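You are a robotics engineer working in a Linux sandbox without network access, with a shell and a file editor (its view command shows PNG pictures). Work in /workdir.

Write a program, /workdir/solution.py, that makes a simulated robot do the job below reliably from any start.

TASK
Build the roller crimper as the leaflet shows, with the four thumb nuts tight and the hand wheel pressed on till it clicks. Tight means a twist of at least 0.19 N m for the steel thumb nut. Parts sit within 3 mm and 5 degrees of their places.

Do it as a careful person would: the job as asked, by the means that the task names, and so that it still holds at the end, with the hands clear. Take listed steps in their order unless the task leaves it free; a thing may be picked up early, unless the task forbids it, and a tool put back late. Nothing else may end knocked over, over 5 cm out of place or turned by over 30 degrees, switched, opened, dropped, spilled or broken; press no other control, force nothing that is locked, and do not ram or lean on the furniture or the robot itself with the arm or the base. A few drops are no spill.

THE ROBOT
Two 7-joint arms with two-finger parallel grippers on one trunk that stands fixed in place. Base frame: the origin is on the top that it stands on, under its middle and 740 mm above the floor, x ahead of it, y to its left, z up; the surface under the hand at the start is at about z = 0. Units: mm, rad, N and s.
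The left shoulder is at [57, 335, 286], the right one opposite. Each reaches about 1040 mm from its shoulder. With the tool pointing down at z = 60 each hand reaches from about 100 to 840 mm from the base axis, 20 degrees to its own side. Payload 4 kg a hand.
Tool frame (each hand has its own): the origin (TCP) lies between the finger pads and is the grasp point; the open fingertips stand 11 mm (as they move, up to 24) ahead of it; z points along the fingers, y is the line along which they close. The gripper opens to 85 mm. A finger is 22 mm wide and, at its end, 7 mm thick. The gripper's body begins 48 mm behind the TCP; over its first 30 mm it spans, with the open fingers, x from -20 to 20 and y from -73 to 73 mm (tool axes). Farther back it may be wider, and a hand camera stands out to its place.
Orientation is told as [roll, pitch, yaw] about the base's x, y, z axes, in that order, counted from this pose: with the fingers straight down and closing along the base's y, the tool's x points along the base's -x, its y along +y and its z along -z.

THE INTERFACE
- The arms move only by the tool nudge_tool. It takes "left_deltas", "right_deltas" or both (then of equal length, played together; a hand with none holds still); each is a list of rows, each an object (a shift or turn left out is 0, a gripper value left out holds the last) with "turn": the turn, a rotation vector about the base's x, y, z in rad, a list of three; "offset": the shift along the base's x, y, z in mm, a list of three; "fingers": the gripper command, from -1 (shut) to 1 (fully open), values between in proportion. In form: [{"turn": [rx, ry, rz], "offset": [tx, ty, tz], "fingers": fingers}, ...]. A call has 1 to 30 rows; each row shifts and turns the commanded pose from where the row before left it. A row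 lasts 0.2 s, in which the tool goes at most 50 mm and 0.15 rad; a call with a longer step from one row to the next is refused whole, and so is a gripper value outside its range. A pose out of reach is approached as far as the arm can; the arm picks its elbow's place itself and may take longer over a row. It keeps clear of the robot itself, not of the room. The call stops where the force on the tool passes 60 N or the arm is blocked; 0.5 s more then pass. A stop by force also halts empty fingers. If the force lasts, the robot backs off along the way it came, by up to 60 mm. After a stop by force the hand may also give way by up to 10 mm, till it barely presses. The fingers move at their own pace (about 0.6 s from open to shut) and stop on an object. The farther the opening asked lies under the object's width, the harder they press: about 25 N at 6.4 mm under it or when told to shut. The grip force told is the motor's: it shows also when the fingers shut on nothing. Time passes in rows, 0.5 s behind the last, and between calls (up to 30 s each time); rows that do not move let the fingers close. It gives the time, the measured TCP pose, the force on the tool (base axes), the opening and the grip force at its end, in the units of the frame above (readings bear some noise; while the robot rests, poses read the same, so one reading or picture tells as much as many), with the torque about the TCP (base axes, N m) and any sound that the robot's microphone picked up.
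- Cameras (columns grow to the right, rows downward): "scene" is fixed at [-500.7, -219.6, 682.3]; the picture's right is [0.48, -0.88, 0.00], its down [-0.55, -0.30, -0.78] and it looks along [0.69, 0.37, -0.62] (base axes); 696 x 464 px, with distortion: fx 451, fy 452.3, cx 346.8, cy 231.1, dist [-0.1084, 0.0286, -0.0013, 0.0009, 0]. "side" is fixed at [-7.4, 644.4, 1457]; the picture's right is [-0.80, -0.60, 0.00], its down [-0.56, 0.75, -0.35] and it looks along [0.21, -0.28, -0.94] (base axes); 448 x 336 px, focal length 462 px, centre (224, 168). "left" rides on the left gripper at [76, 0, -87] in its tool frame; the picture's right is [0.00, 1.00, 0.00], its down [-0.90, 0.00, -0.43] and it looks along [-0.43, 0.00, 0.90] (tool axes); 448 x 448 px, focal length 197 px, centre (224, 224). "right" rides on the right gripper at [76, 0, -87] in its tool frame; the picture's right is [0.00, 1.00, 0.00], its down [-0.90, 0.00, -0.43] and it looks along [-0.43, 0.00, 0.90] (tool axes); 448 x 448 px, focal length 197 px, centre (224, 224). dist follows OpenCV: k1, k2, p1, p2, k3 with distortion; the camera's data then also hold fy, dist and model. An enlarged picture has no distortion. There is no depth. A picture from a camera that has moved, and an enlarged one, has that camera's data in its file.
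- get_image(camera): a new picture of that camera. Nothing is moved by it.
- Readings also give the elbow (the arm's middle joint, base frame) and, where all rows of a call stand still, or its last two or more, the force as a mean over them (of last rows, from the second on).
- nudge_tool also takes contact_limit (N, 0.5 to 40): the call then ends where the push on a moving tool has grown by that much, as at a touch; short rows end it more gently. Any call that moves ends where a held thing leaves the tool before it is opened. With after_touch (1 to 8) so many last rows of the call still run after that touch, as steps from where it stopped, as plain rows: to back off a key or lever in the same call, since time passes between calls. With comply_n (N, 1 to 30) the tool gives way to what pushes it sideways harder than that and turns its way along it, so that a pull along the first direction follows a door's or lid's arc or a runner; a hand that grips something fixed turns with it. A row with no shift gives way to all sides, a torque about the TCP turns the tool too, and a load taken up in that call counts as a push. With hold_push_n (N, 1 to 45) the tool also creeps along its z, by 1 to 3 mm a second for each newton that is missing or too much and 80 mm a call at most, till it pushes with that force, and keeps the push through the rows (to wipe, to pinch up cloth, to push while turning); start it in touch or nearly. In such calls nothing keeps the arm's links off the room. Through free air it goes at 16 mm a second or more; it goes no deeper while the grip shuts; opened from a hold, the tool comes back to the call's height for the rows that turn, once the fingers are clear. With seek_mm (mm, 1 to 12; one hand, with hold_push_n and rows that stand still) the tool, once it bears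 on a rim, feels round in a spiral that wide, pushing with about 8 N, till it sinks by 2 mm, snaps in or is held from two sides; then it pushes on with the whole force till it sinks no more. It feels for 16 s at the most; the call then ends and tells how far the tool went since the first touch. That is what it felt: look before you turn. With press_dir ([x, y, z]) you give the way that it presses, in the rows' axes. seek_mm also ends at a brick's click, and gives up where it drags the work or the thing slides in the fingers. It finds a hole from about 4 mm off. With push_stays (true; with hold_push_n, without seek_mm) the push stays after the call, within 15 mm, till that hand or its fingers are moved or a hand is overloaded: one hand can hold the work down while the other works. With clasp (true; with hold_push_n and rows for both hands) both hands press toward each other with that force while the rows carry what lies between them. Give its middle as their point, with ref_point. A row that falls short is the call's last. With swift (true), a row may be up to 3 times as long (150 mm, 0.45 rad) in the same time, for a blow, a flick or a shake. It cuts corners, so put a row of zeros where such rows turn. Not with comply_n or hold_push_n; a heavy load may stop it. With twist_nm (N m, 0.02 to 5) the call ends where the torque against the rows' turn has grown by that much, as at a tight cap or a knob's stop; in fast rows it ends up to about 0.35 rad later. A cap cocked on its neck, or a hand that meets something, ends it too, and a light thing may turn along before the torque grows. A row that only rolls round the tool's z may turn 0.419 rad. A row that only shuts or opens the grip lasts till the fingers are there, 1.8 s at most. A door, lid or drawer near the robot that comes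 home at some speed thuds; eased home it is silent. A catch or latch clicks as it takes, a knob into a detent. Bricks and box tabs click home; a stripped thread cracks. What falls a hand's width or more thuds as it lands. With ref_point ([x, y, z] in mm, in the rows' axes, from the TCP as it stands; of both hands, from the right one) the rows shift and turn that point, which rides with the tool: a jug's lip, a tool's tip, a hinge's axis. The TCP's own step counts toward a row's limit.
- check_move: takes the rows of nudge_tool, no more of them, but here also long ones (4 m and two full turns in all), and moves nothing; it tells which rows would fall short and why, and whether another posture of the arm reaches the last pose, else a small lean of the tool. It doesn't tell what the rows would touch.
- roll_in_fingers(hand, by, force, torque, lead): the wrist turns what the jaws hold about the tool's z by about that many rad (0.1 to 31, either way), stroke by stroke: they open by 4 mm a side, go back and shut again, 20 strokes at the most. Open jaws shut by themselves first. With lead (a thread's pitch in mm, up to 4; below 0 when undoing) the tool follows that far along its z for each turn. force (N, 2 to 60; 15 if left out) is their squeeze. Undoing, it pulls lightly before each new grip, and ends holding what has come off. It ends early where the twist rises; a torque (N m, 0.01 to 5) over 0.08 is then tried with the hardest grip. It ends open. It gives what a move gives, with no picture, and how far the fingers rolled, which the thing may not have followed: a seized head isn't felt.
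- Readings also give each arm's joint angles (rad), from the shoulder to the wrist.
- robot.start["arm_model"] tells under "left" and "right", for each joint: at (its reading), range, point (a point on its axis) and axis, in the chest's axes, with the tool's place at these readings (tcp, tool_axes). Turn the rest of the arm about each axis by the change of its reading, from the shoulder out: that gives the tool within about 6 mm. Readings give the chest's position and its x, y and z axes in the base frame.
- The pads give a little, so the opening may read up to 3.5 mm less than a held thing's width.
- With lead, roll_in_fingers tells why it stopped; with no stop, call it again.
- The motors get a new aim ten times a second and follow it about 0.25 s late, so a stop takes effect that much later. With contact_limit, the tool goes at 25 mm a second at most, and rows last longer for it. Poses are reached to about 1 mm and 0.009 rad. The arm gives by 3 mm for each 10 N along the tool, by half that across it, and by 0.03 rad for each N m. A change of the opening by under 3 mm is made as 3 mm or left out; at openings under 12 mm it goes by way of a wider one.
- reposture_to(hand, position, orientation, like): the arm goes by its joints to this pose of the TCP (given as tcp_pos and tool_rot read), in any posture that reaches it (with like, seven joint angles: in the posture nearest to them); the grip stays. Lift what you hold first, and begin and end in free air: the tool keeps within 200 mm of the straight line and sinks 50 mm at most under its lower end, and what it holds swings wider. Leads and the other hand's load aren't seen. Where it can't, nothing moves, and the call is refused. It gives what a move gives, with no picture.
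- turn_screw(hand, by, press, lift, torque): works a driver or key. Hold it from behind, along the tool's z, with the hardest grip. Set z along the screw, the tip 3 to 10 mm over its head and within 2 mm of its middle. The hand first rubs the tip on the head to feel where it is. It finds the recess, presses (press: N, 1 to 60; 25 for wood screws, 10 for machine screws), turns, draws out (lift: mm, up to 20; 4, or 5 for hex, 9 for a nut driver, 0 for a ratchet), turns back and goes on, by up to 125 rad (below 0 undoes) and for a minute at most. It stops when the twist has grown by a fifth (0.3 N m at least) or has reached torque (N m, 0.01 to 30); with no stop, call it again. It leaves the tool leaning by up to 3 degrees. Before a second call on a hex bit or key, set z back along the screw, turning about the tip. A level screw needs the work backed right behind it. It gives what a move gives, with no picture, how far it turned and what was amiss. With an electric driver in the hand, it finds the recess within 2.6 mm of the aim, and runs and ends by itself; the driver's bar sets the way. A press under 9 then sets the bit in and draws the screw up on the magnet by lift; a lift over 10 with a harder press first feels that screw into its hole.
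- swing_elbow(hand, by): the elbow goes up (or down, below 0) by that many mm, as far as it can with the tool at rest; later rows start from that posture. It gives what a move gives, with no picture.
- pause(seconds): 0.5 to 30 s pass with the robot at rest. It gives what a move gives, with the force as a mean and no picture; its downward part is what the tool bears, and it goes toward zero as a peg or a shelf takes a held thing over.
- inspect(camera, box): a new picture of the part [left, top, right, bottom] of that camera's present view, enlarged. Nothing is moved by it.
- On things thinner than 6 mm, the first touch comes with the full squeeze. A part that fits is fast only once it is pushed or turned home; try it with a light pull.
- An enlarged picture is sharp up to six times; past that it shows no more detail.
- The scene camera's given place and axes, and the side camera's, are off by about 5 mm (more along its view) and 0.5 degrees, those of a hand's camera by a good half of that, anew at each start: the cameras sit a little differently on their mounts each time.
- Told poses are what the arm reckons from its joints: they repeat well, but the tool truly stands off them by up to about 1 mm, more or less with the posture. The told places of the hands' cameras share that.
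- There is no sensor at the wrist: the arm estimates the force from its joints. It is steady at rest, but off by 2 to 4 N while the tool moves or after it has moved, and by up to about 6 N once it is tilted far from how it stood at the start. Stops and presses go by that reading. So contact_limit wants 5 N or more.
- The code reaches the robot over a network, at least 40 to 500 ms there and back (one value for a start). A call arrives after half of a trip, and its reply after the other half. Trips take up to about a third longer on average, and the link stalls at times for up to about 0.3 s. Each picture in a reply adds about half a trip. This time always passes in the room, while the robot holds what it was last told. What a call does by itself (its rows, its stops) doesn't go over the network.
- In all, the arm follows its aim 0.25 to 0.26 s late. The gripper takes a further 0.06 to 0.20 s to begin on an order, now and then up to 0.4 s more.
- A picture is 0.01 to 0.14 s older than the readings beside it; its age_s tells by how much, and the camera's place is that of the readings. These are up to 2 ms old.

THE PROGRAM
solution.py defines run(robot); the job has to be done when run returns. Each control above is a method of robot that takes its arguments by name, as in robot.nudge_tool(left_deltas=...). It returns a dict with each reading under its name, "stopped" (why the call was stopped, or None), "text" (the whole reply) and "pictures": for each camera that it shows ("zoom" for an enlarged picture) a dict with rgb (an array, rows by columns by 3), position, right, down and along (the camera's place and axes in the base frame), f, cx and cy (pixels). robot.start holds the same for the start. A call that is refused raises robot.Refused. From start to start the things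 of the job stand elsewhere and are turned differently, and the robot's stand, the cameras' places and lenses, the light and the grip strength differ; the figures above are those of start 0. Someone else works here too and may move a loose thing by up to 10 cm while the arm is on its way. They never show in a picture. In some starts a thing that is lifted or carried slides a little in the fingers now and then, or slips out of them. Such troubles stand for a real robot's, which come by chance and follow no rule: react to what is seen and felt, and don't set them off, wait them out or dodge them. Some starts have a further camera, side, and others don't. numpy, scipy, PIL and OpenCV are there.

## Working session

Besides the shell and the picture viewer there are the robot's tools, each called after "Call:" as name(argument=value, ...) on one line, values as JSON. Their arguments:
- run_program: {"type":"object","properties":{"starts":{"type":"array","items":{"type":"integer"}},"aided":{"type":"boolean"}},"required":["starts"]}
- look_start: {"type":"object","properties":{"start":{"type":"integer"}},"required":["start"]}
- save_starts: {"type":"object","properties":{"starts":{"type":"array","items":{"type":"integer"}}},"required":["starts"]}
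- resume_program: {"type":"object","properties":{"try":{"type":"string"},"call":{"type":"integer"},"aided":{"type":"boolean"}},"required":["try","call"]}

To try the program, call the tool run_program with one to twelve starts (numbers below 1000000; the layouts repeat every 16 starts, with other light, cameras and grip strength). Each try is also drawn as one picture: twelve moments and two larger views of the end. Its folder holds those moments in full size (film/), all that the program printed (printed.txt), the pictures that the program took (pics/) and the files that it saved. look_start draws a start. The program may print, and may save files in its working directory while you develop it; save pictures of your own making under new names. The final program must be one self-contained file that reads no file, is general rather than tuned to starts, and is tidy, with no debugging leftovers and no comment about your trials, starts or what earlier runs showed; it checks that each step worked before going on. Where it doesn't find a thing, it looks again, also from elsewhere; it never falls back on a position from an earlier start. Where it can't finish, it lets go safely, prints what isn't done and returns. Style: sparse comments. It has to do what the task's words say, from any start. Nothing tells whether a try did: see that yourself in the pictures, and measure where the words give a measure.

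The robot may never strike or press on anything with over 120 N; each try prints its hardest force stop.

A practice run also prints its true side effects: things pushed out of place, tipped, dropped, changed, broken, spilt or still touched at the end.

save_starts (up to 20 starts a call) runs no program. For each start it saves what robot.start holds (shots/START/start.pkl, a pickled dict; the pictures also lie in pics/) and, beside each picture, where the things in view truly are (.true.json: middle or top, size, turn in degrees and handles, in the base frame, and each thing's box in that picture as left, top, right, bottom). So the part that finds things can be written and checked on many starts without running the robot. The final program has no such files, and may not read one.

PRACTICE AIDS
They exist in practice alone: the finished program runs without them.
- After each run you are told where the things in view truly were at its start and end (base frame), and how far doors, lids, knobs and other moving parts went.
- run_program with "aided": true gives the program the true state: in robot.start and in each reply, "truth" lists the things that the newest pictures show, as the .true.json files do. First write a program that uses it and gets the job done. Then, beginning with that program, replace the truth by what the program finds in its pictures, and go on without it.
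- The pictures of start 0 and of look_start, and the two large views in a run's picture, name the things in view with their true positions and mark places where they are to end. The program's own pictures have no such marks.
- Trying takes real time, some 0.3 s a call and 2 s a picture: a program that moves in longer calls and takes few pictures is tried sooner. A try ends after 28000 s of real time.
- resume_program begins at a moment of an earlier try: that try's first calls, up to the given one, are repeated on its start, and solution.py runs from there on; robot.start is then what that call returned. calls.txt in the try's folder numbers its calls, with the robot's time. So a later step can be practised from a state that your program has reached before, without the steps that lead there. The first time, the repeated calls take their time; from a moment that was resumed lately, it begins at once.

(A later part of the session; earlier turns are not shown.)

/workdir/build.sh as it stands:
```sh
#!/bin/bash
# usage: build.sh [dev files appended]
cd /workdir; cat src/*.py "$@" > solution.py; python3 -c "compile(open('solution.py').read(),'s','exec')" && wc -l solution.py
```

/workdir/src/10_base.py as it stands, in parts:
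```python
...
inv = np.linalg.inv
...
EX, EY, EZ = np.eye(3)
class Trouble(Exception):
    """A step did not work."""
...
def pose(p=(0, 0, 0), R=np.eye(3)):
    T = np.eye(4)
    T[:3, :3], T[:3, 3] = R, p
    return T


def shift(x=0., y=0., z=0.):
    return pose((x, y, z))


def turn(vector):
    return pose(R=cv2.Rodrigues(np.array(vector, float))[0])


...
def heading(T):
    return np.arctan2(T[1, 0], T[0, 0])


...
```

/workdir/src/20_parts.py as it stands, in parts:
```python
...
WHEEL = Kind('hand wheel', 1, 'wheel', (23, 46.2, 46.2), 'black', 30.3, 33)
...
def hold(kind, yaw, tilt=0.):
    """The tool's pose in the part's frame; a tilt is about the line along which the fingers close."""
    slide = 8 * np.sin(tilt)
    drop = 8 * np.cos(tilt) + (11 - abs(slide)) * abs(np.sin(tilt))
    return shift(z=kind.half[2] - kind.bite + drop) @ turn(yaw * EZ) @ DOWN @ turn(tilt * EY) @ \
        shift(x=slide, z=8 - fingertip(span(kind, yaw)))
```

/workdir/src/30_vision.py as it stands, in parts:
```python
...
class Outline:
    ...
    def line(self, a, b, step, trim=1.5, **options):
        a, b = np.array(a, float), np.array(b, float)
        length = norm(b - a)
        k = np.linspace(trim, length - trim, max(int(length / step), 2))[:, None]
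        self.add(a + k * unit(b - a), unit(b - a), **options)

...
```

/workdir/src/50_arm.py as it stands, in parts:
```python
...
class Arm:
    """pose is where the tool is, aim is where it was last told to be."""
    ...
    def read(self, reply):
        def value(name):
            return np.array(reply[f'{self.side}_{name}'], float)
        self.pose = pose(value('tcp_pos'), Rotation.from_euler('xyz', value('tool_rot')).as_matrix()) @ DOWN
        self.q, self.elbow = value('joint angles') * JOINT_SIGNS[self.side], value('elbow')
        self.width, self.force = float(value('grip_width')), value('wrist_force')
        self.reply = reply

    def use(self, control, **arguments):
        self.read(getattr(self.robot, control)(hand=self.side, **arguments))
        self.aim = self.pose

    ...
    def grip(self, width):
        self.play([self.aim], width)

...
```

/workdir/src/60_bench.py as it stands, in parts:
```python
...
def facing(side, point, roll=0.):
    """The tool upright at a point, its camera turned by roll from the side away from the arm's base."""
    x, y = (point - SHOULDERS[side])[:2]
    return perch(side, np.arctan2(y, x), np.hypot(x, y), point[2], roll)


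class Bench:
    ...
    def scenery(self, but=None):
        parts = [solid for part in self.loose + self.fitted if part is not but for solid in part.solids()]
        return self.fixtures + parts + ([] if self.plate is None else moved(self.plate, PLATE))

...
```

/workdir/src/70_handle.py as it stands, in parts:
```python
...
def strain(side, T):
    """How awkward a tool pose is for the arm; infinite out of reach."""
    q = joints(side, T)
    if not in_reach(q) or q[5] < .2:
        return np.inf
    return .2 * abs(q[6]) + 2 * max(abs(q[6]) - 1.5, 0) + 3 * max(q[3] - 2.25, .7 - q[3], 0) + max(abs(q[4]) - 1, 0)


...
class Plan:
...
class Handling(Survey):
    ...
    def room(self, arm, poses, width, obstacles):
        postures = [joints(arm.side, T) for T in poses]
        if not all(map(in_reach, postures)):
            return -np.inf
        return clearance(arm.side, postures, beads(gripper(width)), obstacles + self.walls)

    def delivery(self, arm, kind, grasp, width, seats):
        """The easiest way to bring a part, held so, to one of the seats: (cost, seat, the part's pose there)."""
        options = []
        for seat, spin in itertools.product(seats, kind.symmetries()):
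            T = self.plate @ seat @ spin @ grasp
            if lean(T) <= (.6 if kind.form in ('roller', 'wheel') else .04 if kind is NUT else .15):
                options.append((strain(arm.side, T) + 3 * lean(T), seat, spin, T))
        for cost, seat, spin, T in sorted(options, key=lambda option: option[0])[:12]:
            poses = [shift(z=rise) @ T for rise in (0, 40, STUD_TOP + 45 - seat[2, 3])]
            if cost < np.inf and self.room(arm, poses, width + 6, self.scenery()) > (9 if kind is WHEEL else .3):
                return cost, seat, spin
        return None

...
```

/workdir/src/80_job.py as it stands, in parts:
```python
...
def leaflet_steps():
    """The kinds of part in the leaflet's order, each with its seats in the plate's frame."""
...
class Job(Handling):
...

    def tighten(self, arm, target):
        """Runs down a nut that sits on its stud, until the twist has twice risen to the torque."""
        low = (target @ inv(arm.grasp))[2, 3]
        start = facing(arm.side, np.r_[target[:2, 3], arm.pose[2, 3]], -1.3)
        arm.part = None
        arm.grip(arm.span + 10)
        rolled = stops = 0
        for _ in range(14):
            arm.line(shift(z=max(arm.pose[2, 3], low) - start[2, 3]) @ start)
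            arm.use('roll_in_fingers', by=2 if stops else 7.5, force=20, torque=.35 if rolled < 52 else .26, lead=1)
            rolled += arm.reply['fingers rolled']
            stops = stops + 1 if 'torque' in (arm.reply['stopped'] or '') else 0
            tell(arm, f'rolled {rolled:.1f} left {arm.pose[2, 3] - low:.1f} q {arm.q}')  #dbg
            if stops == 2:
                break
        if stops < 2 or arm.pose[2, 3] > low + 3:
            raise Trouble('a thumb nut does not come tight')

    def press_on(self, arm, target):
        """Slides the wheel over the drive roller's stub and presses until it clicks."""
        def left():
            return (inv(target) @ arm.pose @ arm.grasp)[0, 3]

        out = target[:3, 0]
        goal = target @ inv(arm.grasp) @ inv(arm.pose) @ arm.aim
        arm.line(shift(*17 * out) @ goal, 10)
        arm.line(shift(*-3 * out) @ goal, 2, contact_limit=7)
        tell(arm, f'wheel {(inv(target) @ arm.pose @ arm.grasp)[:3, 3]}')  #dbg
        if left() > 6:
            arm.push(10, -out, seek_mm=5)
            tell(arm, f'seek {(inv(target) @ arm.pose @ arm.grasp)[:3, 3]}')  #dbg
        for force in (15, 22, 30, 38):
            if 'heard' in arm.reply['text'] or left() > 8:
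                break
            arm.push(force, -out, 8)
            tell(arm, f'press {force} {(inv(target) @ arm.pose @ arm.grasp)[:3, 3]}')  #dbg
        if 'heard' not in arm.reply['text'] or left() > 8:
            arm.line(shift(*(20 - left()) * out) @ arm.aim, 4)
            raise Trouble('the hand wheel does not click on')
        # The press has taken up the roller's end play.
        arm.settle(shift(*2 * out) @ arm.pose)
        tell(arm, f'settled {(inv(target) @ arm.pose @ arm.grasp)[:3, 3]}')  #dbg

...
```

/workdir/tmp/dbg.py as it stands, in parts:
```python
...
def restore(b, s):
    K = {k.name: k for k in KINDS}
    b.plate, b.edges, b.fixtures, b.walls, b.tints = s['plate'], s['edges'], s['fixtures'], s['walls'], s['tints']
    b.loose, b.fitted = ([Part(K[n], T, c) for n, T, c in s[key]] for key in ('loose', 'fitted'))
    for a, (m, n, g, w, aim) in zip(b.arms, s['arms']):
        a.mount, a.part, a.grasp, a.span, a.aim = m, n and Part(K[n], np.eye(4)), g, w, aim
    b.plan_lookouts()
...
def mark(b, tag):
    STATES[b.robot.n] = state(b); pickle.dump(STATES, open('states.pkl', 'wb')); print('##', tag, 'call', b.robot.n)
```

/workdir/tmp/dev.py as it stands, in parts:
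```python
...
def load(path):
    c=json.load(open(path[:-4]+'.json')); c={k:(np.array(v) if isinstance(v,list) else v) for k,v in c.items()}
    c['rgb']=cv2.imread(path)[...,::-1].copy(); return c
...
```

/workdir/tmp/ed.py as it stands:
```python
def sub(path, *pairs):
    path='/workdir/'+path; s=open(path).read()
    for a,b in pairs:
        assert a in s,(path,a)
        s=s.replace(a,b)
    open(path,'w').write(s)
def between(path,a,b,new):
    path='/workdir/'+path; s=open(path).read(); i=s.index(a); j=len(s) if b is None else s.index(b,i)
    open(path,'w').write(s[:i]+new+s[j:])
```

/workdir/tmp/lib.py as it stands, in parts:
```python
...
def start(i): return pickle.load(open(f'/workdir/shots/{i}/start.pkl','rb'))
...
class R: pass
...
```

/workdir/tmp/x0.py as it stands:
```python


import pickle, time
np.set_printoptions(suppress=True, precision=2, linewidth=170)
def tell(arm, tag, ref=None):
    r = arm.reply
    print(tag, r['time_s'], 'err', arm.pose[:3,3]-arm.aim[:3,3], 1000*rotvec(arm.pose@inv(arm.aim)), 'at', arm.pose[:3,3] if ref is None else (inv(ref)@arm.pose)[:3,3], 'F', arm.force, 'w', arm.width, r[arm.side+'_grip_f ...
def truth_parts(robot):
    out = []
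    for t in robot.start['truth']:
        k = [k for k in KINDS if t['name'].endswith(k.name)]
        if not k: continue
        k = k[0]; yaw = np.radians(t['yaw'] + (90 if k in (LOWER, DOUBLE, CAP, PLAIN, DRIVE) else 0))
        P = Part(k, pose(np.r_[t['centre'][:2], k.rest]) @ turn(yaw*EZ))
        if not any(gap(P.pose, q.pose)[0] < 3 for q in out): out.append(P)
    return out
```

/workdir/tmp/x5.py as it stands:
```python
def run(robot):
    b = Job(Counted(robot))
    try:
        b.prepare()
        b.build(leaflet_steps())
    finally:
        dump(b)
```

```bash
cd /workdir; grep -v "rolled [0-9.]* left [1-9]" runs/018_start2/printed.txt | cut -c1-150 | head -70
cat > tmp/t8.py <<'EOF'
exec(open('/workdir/tmp/lib.py').read()); exec(open('/workdir/tmp/dbg.py').read())
r=R(); r.start=start(2); b=Job(r); restore(b,pickle.load(open('runs/018_start2/states.pkl','rb'))[404])
p=[p for p in b.loose if p.kind is WHEEL][0]; seat=leaflet_steps()[7][1][0]
for arm in b.arms:
  for yaw in (0,np.pi):
    for tilt in (0,.2,-.2,.4,-.4,.6,-.6):
        g=hold(WHEEL,yaw,tilt); T=b.plate@seat@g; plan=Plan(0,arm,p,g,46,0)
        print(arm.side,round(yaw),tilt,'strain',round(strain(arm.side,T),2),round(strain(arm.side,plan.tool),2),'room',[round(b.room(arm,[shift(z=z)@T],52,b.scenery()),1) for z in (0,40,101)])
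EOF
python3 tmp/t8.py
```

```text
## thumb nut call 277
plan thumb nut left [ 245. -103.] 0.03 0.0 39 504.3
   measure 0 0.87
   fitted 1 0.75 [ 0.77 -0.15]
   shut 512.5 err [-0.1 -0.6 -0.7] [4. 3. 4.] z 25.7 F [ 1.3 -0.3  0.3] w 25.0  
   in hand 2 0.66 [-0.98 -0.13  0.08] [ 0.51 -3.79  0.  ]
   slid 3 0.6 [-3.13  4.29 -5.86] [130.62  45.69  -1.93]
   plate 4 0.99 [-0.02 -0.65] [7.42]
   insert 0.0 0.0 left [ 0.32 -0.82  5.89] 522.5 err [ 0.1 -0.7  1.2] [-5.  7. -1.] z 141.5 F [-0.6  1.4  5. ] w 25.0  
Trying again: a thumb nut does not come tight.
## thumb nut call 306
plan thumb nut left [ 112. -172.] 0.03 0.0 39 772.9
   swing [-1.05 -0.72] [-1.25 -0.34] 1.6 0.3 
   measure 5 0.88
   fitted 6 0.78 [-2.31  1.39]
   shut 784.9 err [-0.4 -0.4 -0.8] [3. 0. 5.] z 25.6 F [ 0.5  0.5 -0.1] w 25.0  
   in hand 7 0.63 [-1.34  0.53  0.39] [-1.87  6.13  0.  ]
   slid 8 0.56 [-0.97  4.27 -4.21] [108.23  -2.81  -0.14]
   plate 9 0.92 [-0.23 -0.47] [6.14]
   STOP 794.1 err [0. 0. 0.] [ 0.  0. -0.] z 141.6 F [ 1.4 -0.4  0.8] w 25.0 stopped in row 7 (left hand): the force on the tool changed by as much as
   insert 0.0 0.0 left [-0.4  -0.7   6.38] 794.1 err [0. 0. 0.] [ 0.  0. -0.] z 141.6 F [ 1.4 -0.4  0.8] w 25.0 stopped in row 7 (left hand): the forc
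   rolled 30.0 left 0.8 q [-0.21  0.7  -0.85  1.73  0.62  1.01  1.97] 939.5 err [0. 0. 0.] [-0. -0. -0.] z 136.0 F [ 0.4  0.5 -0.7] w 35.9  ['fingers 
   rolled 37.5 left -0.2 q [-0.19  0.7  -0.86  1.74  0.61  1.    1.98] 975.6 err [0. 0. 0.] [ 0. -0.  0.] z 135.0 F [ 0.8  0.6 -0.4] w 37.1  ['fingers
   rolled 38.3 left 0.1 q [-0.39  0.59 -0.52  1.74  0.36  0.9   0.89] 992.9 err [0. 0. 0.] [ 0. -0. -0.] z 135.3 F [ 1.   0.  -0.4] w 37.1 the twist a
   rolled 40.3 left 0.3 q [-0.11  0.78 -1.05  1.74  0.78  1.08  2.61] 1003.6 err [0. 0. 0.] [ 0. -0. -0.] z 135.5 F [-0.4 -0.7 -2. ] w 37.1  ['fingers
   rolled 46.0 left 0.4 q [-0.44  0.57 -0.43  1.74  0.29  0.89  0.64] 1068.2 err [0. 0. 0.] [ 0. -0. -0.] z 135.6 F [-0.2  0.5 -1.5] w 36.3 the twist 
   rolled 46.0 left 0.5 q [-0.36  0.6  -0.57  1.74  0.39  0.92  1.05] 1081.1 err [0. 0. 0.] [-0. -0. -0.] z 135.7 F [ 0.9  0.6 -1.2] w 36.3 the twist 
   confirm 10 0.79 [0.41 0.23 0.35] [-6.7  -2.72  0.  ]
## thumb nut call 342
plan thumb nut left [351. -33.] 0.21 0.0 39 1082.0
   swing [-0.59 -0.46] [-0.69 -0.3 ] 1.1 0.3 
   measure 11 0.88
   fitted 12 0.76 [ 0.63 -2.05]
   shut 1090.7 err [ 0.3  0.2 -0.7] [-1. -2.  2.] z 25.7 F [-0.4  0.   0.6] w 24.6  
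   in hand 13 0.66 [-0.15  1.78  0.59] [ 0.43 12.19 -0.  ]
   slid 14 0.64 [-0.22  1.62  0.78] [-2.21 15.73  0.  ]
   plate 15 1.0 [-0.14 -0.41] [6.07]
   STOP 1101.2 err [0. 0. 0.] [-0.  0.  0.] z 141.3 F [ 1.  -0.3 -0.7] w 24.6 stopped in row 7 (left hand): the force on the tool changed by as much a
   insert 0.0 0.0 left [ 0.06 -0.39  6.18] 1101.2 err [0. 0. 0.] [-0.  0.  0.] z 141.3 F [ 1.  -0.3 -0.7] w 24.6 stopped in row 7 (left hand): the for
   confirm 16 0.7 [ 0.59 -1.82 -0.05] [-0.23 -1.64  0.  ]
## thumb nut call 373
plan thumb nut right [ 356. -341.] 0.31 0.0 39 774.3
   measure 17 0.87
   fitted 18 0.82 [1.26 1.6 ]
   shut 1331.1 err [ 0.7 -0.2 -0.3] [-2.  5. -8.] z 26.1 F [ 0.9  0.4 -0.3] w 25.0  
   in hand 19 0.58 [0.62 0.43 0.58] [-3.7   0.95  0.  ]
   slid 20 0.61 [0.95 0.39 0.95] [-7.76 -5.19 -0.  ]
   plate 21 1.0 [-0.18  0.49] [1.71]
   insert 0.0 0.0 left [ 0.43 -0.15  6.48] 1340.4 err [0.6 0.1 2.2] [-1.  2. -4.] z 142.0 F [-0.2 -0.9  3.8] w 25.0  
   rolled 37.5 left 0.4 q [ 1.29  0.59 -0.6   1.74  0.4   0.94  2.14] 1526.5 err [0. 0. 0.] [ 0.  0. -0.] z 135.9 F [ 1.4 -0.6 -0.8] w 37.4  ['fingers
   rolled 38.3 left 0.7 q [ 1.08  0.54 -0.27  1.74  0.18  0.89  1.2 ] 1544.2 err [0. 0. 0.] [-0. -0. -0.] z 136.2 F [ 1.6 -0.7 -0.4] w 37.1 the twist 
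   rolled 38.4 left 0.3 q [ 1.08  0.54 -0.27  1.74  0.19  0.89  1.24] 1556.6 err [0. 0. 0.] [-0.  0. -0.] z 135.8 F [-0.7  1.3  0.1] w 36.3 the twist 
   confirm 22 0.73 [0.31 1.31 0.63] [ 4.44 -4.57 -0.  ]
## hand wheel call 404
Trying again: no hand wheel is found within reach.
## hand wheel call 405
Trying again: no hand wheel is found within reach.
## hand wheel call 410
Trying again: no hand wheel is found within reach.
## hand wheel call 412
Trying again: no hand wheel is found within reach.
## hand wheel call 414
Trying again: no hand wheel is found within reach.
## hand wheel call 416
Trying again: no hand wheel is found within reach.
## hand wheel call 420
Trying again: no hand wheel is found within reach.
Traceback (most recent call last):
left 0 0 strain 2.27 0.54 room [np.float64(0.5), np.float64(9.4), np.float64(36.2)]
left 0 0.2 strain 2.67 1.01 room [np.float64(8.5), np.float64(8.4), np.float64(39.0)]
left 0 -0.2 strain 1.45 0.28 room [np.float64(-8.8), np.float64(7.0), np.float64(37.6)]
left 0 0.4 strain 2.87 1.4 room [np.float64(8.8), np.float64(6.2), np.float64(41.0)]
left 0 -0.4 strain 0.27 0.24 room [np.float64(-12.8), np.float64(4.4), np.float64(38.9)]
left 0 0.6 strain 2.97 1.68 room [np.float64(8.1), np.float64(5.1), np.float64(40.5)]
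left 0 -0.6 strain 0.62 0.21 room [np.float64(-12.0), np.float64(0.8), np.float64(40.0)]
left 3 0 strain 0.15 0.37 room [np.float64(0.5), np.float64(9.4), np.float64(36.2)]
left 3 0.2 strain 0.22 0.85 room [np.float64(-8.8), np.float64(7.0), np.float64(37.6)]
left 3 -0.2 strain 0.11 0.26 room [np.float64(8.5), np.float64(8.4), np.float64(39.0)]
left 3 0.4 strain 0.99 1.29 room [np.float64(-12.8), np.float64(4.4), np.float64(38.9)]
left 3 -0.4 strain 0.09 0.23 room [np.float64(8.8), np.float64(6.2), np.float64(41.0)]
left 3 0.6 strain 3.01 1.62 room [np.float64(-12.0), np.float64(0.8), np.float64(40.0)]
left 3 -0.6 strain 0.09 0.2 room [np.float64(8.1), np.float64(5.1), np.float64(40.5)]
right 0 0 strain 0.15 inf room [np.float64(0.5), np.float64(9.4), np.float64(36.2)]
right 0 0.2 strain 0.23 inf room [np.float64(8.5), np.float64(8.4), np.float64(39.0)]
right 0 -0.2 strain 0.11 inf room [np.float64(-8.8), np.float64(7.0), np.float64(37.6)]
right 0 0.4 strain 1.06 inf room [np.float64(8.8), np.float64(6.2), np.float64(41.0)]
right 0 -0.4 strain 0.09 inf room [np.float64(-12.8), np.float64(4.4), np.float64(38.9)]
right 0 0.6 strain 3.09 inf room [np.float64(8.1), np.float64(5.1), np.float64(40.5)]
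right 0 -0.6 strain 0.08 inf room [np.float64(-12.0), np.float64(0.8), np.float64(40.0)]
right 3 0 strain 2.26 0.03 room [np.float64(0.5), np.float64(9.4), np.float64(36.2)]
right 3 0.2 strain 2.67 inf room [np.float64(-8.8), np.float64(7.0), np.float64(37.6)]
right 3 -0.2 strain 1.42 0.02 room [np.float64(8.5), np.float64(8.4), np.float64(39.0)]
right 3 0.4 strain 2.88 inf room [np.float64(-12.8), np.float64(4.4), np.float64(38.9)]
right 3 -0.4 strain 0.26 0.01 room [np.float64(8.8), np.float64(6.2), np.float64(41.0)]
right 3 0.6 strain 2.98 inf room [np.float64(-12.0), np.float64(0.8), np.float64(40.0)]
right 3 -0.6 strain 0.63 0.01 room [np.float64(8.1), np.float64(5.1), np.float64(40.5)]
```

```bash
cd /workdir && grep "rolled\|##" runs/018_start2/printed.txt | head -38 | sed 's/err.*z 1/z 1/; s/the twist at the wrist/TW/' | cut -c1-220; sed -n 286,306p runs/018_start2/calls.txt | cut -c1-200
```

```text
## thumb nut call 277
   rolled 7.5 left 4.5 q [ 0.56  0.52 -1.01  2.09  0.6   0.85  1.88] 561.7 z 140.1 F [ 0.5  0.9 -0.6] w 36.3  ['fingers rolled: 7.505', 'strokes: 4']
   rolled 15.0 left 3.6 q [ 0.57  0.54 -1.02  2.07  0.6   0.87  1.9 ] 598.1 z 139.2 F [ 0.3 -0.3 -1.7] w 37.4  ['fingers rolled: 7.505', 'strokes: 4']
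   rolled 22.5 left 3.2 q [ 0.58  0.52 -1.02  2.09  0.61  0.84  1.89] 635.2 z 138.8 F [ 0.9  0.9 -0.5] w 37.4  ['fingers rolled: 7.505', 'strokes: 4']
   rolled 30.0 left 2.0 q [ 0.55  0.53 -0.99  2.08  0.59  0.85  1.9 ] 671.6 z 137.6 F [ 0.3  0.4 -1. ] w 36.3  ['fingers rolled: 7.505', 'strokes: 4']
   rolled 37.5 left 2.0 q [ 0.56  0.52 -1.    2.09  0.6   0.85  1.89] 708.1 z 137.6 F [ 1.8  0.  -1.2] w 37.4  ['fingers rolled: 7.505', 'strokes: 4']
   rolled 41.5 left 2.9 q [ 0.13  0.35 -0.37  2.1   0.18  0.72 -0.87] 755.9 z 138.5 F [-0.1  1.  -0.8] w 37.1 TW rose to the torque asked for ['fingers rolled: 4.014', 'strokes: 5']
   rolled 41.6 left 3.1 q [ 0.51  0.49 -0.92  2.09  0.54  0.82  0.87] 771.4 z 138.7 F [-0.4  0.4 -0.7] w 36.3 TW rose to the torque asked for ['fingers rolled: 0.035', 'strokes: 2']
## thumb nut call 306
   rolled 7.5 left 5.0 q [-0.21  0.69 -0.84  1.72  0.59  1.02  2.  ] 831.5 z 140.2 F [ 1.3  0.6 -0.2] w 37.1  ['fingers rolled: 7.505', 'strokes: 4']
   rolled 15.0 left 3.0 q [-0.19  0.69 -0.85  1.74  0.6   1.    1.98] 867.3 z 138.2 F [ 1.9 -0.2 -1.8] w 37.1  ['fingers rolled: 7.505', 'strokes: 4']
   rolled 22.5 left 2.2 q [-0.2   0.69 -0.85  1.74  0.61  0.99  1.97] 903.7 z 137.4 F [ 0.6  0.6 -0.8] w 37.4  ['fingers rolled: 7.505', 'strokes: 4']
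   rolled 30.0 left 0.8 q [-0.21  0.7  -0.85  1.73  0.62  1.01  1.97] 939.5 z 136.0 F [ 0.4  0.5 -0.7] w 35.9  ['fingers rolled: 7.505', 'strokes: 4']
   rolled 37.5 left -0.2 q [-0.19  0.7  -0.86  1.74  0.61  1.    1.98] 975.6 z 135.0 F [ 0.8  0.6 -0.4] w 37.1  ['fingers rolled: 7.505', 'strokes: 4']
   rolled 38.3 left 0.1 q [-0.39  0.59 -0.52  1.74  0.36  0.9   0.89] 992.9 z 135.3 F [ 1.   0.  -0.4] w 37.1 TW rose to the torque asked for ['fingers rolled: 0.733', 'strokes: 2']
   rolled 40.3 left 0.3 q [-0.11  0.78 -1.05  1.74  0.78  1.08  2.61] 1003.6 z 135.5 F [-0.4 -0.7 -2. ] w 37.1  ['fingers rolled: 2.007', 'strokes: 2']
   rolled 46.0 left 0.4 q [-0.44  0.57 -0.43  1.74  0.29  0.89  0.64] 1068.2 z 135.6 F [-0.2  0.5 -1.5] w 36.3 TW rose to the torque asked for ['fingers rolled: 5.725', 'strokes: 8']
   rolled 46.0 left 0.5 q [-0.36  0.6  -0.57  1.74  0.39  0.92  1.05] 1081.1 z 135.7 F [ 0.9  0.6 -1.2] w 36.3 TW rose to the torque asked for ['fingers rolled: 0.035', 'strokes: 2']
## thumb nut call 342
   rolled 7.5 left 5.6 q [ 0.69  0.5  -1.19  2.22  0.64  0.84  1.81] 1139.8 z 140.7 F [ 0.1 -0.5 -0.5] w 37.4  ['fingers rolled: 7.505', 'strokes: 4']
   rolled 15.0 left 4.9 q [ 0.68  0.49 -1.17  2.21  0.62  0.83  1.82] 1176.3 z 140.0 F [-0.1  0.6 -2.5] w 37.1  ['fingers rolled: 7.505', 'strokes: 4']
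   rolled 22.5 left 4.0 q [ 0.67  0.48 -1.17  2.23  0.64  0.82  1.8 ] 1212.9 z 139.1 F [ 0.8 -1.  -1.7] w 37.4  ['fingers rolled: 7.505', 'strokes: 4']
   rolled 30.0 left 3.1 q [ 0.69  0.5  -1.19  2.23  0.65  0.83  1.8 ] 1249.8 z 138.2 F [ 1.2  1.5 -1.3] w 37.4  ['fingers rolled: 7.505', 'strokes: 4']
   rolled 37.5 left 2.0 q [ 0.68  0.49 -1.16  2.23  0.63  0.81  1.81] 1286.3 z 137.1 F [ 1.2  0.  -1.6] w 37.1  ['fingers rolled: 7.505', 'strokes: 4']
   rolled 38.3 left 2.2 q [ 0.39  0.32 -0.73  2.23  0.34  0.7   0.75] 1303.6 z 137.3 F [ 1.2  0.2 -1.8] w 37.1 TW rose to the torque asked for ['fingers rolled: 0.82', 'strokes: 2']
   rolled 38.7 left 2.3 q [ 0.52  0.37 -0.9   2.23  0.44  0.73  1.29] 1317.7 z 137.4 F [ 0.  -0.6 -1.3] w 37.1 TW rose to the torque asked for ['fingers rolled: 0.367', 'strokes: 2']
## thumb nut call 373
   rolled 7.5 left 5.9 q [ 1.3   0.58 -0.61  1.74  0.41  0.95  2.14] 1378.8 z 141.4 F [-0.4  0.8 -0.4] w 37.1  ['fingers rolled: 7.505', 'strokes: 4']
   rolled 15.0 left 4.2 q [ 1.3   0.58 -0.61  1.74  0.4   0.95  2.14] 1415.8 z 139.7 F [ 0.3 -0.1  0.8] w 37.4  ['fingers rolled: 7.505', 'strokes: 4']
   rolled 22.5 left 3.5 q [ 1.32  0.58 -0.62  1.75  0.4   0.93  2.15] 1452.6 z 139.0 F [ 1.4  0.9 -0.1] w 37.4  ['fingers rolled: 7.505', 'strokes: 4']
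   rolled 30.0 left 2.4 q [ 1.29  0.58 -0.59  1.75  0.41  0.94  2.14] 1489.4 z 137.9 F [ 0.6 -0.2  0.4] w 37.1  ['fingers rolled: 7.505', 'strokes: 4']
   rolled 37.5 left 0.4 q [ 1.29  0.59 -0.6   1.74  0.4   0.94  2.14] 1526.5 z 135.9 F [ 1.4 -0.6 -0.8] w 37.4  ['fingers rolled: 7.505', 'strokes: 4']
   rolled 38.3 left 0.7 q [ 1.08  0.54 -0.27  1.74  0.18  0.89  1.2 ] 1544.2 z 136.2 F [ 1.6 -0.7 -0.4] w 37.1 TW rose to the torque asked for ['fingers rolled: 0.82', 'strokes: 2']
   rolled 38.4 left 0.3 q [ 1.08  0.54 -0.27  1.74  0.19  0.89  1.24] 1556.6 z 135.8 F [-0.7  1.3  0.1] w 36.3 TW rose to the torque asked for ['fingers rolled: 0.017', 'strokes: 2']
## hand wheel call 404
## hand wheel call 405
## hand wheel call 410
## hand wheel call 412
286 519.4 s nudge_tool
287 519.5 s inspect
288 519.7 s inspect
289 520.5 s nudge_tool
290 522.5 s nudge_tool
291 523.9 s nudge_tool
292 526.6 s nudge_tool
293 561.7 s roll_in_fingers
294 564.5 s nudge_tool
295 598.1 s roll_in_fingers
296 600.9 s nudge_tool
297 635.2 s roll_in_fingers
298 637.9 s nudge_tool
299 671.6 s roll_in_fingers
300 674.3 s nudge_tool
301 708.1 s roll_in_fingers
302 710.9 s nudge_tool
303 755.9 s roll_in_fingers
304 760.0 s nudge_tool
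305 771.4 s roll_in_fingers
306 772.9 s nudge_tool
```

```bash
cd /workdir && cat > tmp/x7.py <<'EOF'
def run(robot):
    arm = Arm(robot, 'left')
    def nut():
        r = robot.inspect(camera='left', box=[150, 200, 300, 350])
        return [t['yaw'] for t in r.get('truth', []) if 'nut' in t['name'] and t['centre'][2] > 50]
    p = np.array([392.7, 272.3, 136.])
    def home(roll): arm.line(facing('left', p, roll))
    for tq in (.04, .08, .12, .16, .2, .25, .3, .35, .4, .6, .12, .2, .3):
        home(.3); arm.grip(0); arm.line(arm.aim @ turn(-1.3 * EZ)); arm.grip(36); y0 = nut()
        arm.use('roll_in_fingers', by=2.2, force=20, torque=tq, lead=1)
        r = arm.reply
        print(tq, y0, nut(), r['fingers rolled'], r['strokes'], (r['stopped'] or '')[:90])
    home(.3); arm.grip(0); arm.line(arm.aim @ turn(-1.3 * EZ)); print('grip', arm.reply['left_grip_force'])
    for k in range(40):
        arm.line(arm.aim @ turn(.06 * EZ), rest=2)
        print(round(np.degrees(heading(arm.pose))), arm.reply['left_ft_torque'][2], nut() if k % 2 else '', end='; ')
    arm.grip(36); print(nut())
EOF
./build.sh tmp/dbg.py tmp/x7.py
```

```text
1518 solution.py
```

Call:
resume_program(try="013_start2", call=299, aided=true)

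```text
start 2: the program ran to its end; ended at 1046 s after 156 calls; force stops 0; side effects: none; picture: runs/019_start2/film.png
truly, at the start (base frame, mm): lower bearing block middle [180.0, -86.0, 13.0], turned -49.0 degrees; lower bearing block middle [494.0, -191.0, 13.0], turned -61.0 degrees; plain roller middle [296.0, 334.0, 23.0], turned -86.0 degrees; double bearing block middle [242.0, -327.0, 15.0], turned 70.0 degrees; double bearing block middle [486.0, -20.0, 15.0], turned -151.0 degrees; drive roller middle [380.0, 420.0, 23.0], turned -87.0 degrees; bearing cap middle [352.0, -284.0, 14.0], turned 62.0 degrees; bearing cap middle [543.0, -265.0, 14.0], turned -32.0 degrees; spring bush middle [437.0, -122.0, 8.0], turned -145.0 degrees; spring bush middle [230.0, 49.0, 8.0], turned 64.0 degrees; spring bush middle [484.0, -134.0, 8.0], turned -153.0 degrees; spring bush middle [196.0, -177.0, 8.0], turned 37.0 degrees; feed table middle [366.0, 491.0, 20.0], turned -1.0 degrees; depth stop middle [383.0, 648.0, 26.0], turned -70.0 degrees; steel thumb nut middle [111.0, -170.0, 7.0], turned 0.0 degrees; steel thumb nut middle [246.0, -103.0, 7.0], turned 30.0 degrees
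truly, at the end (base frame, mm): lower bearing block middle [367.0, 272.0, 23.0], turned 90.0 degrees; lower bearing block middle [368.0, 29.0, 23.0], turned -90.0 degrees; plain roller middle [367.0, 149.0, 36.0], turned -180.0 degrees; double bearing block middle [368.0, 28.0, 51.0], turned 90.0 degrees; double bearing block middle [367.0, 272.0, 51.0], turned -90.0 degrees; drive roller middle [368.0, 142.0, 65.0], turned -180.0 degrees; bearing cap middle [367.0, 273.0, 80.0], turned 90.0 degrees; bearing cap middle [368.0, 29.0, 80.0], turned -90.0 degrees; spring bush middle [342.0, 272.0, 102.0], turned -115.0 degrees; spring bush middle [391.0, 272.0, 102.0], turned 112.0 degrees; spring bush middle [393.0, 29.0, 102.0], turned -145.0 degrees; spring bush middle [343.0, 28.0, 102.0], turned 68.0 degrees; feed table middle [366.0, 491.0, 20.0], turned -1.0 degrees; depth stop middle [383.0, 648.0, 26.0], turned -70.0 degrees; steel thumb nut middle [111.0, -170.0, 7.0], turned 0.0 degrees; steel thumb nut middle [392.0, 272.0, 117.0], turned 35.0 degrees
0.04 [116.0] [102.0] 0.035 2 the twist at the wrist rose to the torque asked for
0.08 [177.0] [78.0] 1.536 3 the twist at the wrist rose to the torque asked for
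0.12 [152.0] [71.0] 1.204 3 the twist at the wrist rose to the torque asked for
0.16 [146.0] [61.0] 1.204 3 the twist at the wrist rose to the torque asked for
0.2 [130.0] [42.0] 1.204 3 the twist at the wrist rose to the torque asked for
0.25 [96.0] [54.0] 0.768 2 the twist at the wrist rose to the torque asked for
0.3 [128.0] [38.0] 1.204 3 the twist at the wrist rose to the torque asked for
0.35 [95.0] [44.0] 1.065 2 the twist at the wrist rose to the torque asked for
0.4 [118.0] [36.0] 2.199 3 
0.6 [94.0] [37.0] 2.199 2 
0.12 [94.0] [69.0] 0.209 2 the twist at the wrist rose to the torque asked for
0.2 [144.0] [56.0] 1.449 3 the twist at the wrist rose to the torque asked for
0.3 [129.0] [38.0] 1.204 3 the twist at the wrist rose to the torque asked for
grip 39.5
79 -0.02 ; 76 -0.12 [88.0]; 72 -0.06 ; 69 -0.06 [81.0]; 65 -0.08 ; 62 -0.01 [75.0]; 59 -0.02 ; 55 -0.08 [68.0]; 52 0.2 ; 48 -0.11 [62.0]; 44 0.03 ; 41 0.07 [56.0]; 38 -0.01 ; 34 0.04 [50.0]; 31 0.12 ; 27 -0.08 [45.0]; 24 0.08 ; 21 0.13 [40.0]; 17 0.38 ; 14 0.1 [38.0]; 10 0.17 ; 7 -0.06 [38.0]; 3 -0.18 ; 0 -0.11 [38.0]; -4 0.04 ; -7 0.16 [37.0]; -10 0.22 ; -14 0.42 [37.0]; -17 0.12 ; -21 0.19 [36.0]; -24 0.06 ; -28 -0.07 [36.0]; -32 0.15 ; -35 -0.08 [36.0]; -38 -0.07 ; -41 0.21 [36.0]; -45 0.23 ; -48 0.17 [35.0]; -52 0.22 ; -55 0.13 [35.0]; [35.0]
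```

```bash
cd /workdir && python3 - <<'EOF'
exec(open('tmp/ed.py').read())
sub('src/70_handle.py',("(9 if kind is WHEEL else .3)","(5 if kind is WHEEL else .3)"))
between('src/80_job.py',"    def tighten(self","    def press_on(",'''    def tighten(self, arm, target):
        """Runs down a nut that sits on its stud, turns it as hard as the fingers can and tests it."""
        def roll(by, torque):
            nonlocal rolled
            arm.line(facing(arm.side, np.r_[target[:2, 3], max(high - rolled / (2 * np.pi), low)], -1.3))
            arm.use('roll_in_fingers', by=by, force=20, torque=torque, lead=1)
            rolled += arm.reply['fingers rolled']
            if arm.reply['stopped'] or by < 7: print(f'   rolled {rolled:.1f} left {arm.pose[2, 3] - low:.1f} q {arm.q}', torque, arm.reply['stopped'])  #dbg
            return 'torque' in (arm.reply['stopped'] or '')

        high, low, rolled = arm.pose[2, 3], (target @ inv(arm.grasp))[2, 3], 0
        arm.part = None
        arm.grip(arm.span + 10)
        for _ in range(4):
            for _ in range(6 if rolled < 30 else 2):
                if roll(7.5, .3):
                    break
            roll(1.5, .45)
            if roll(1, .25) and rolled > 28:
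                return
        raise Trouble('a thumb nut does not come tight')

''')
sub('tmp/dbg.py',("print('##', tag, 'call', b.robot.n)","print('##', tag, 'call', b.robot.n, 't', max(a.reply['time_s'] for a in b.arms))"))
EOF
./build.sh tmp/dbg.py tmp/x5.py
```

```text
1512 solution.py
```

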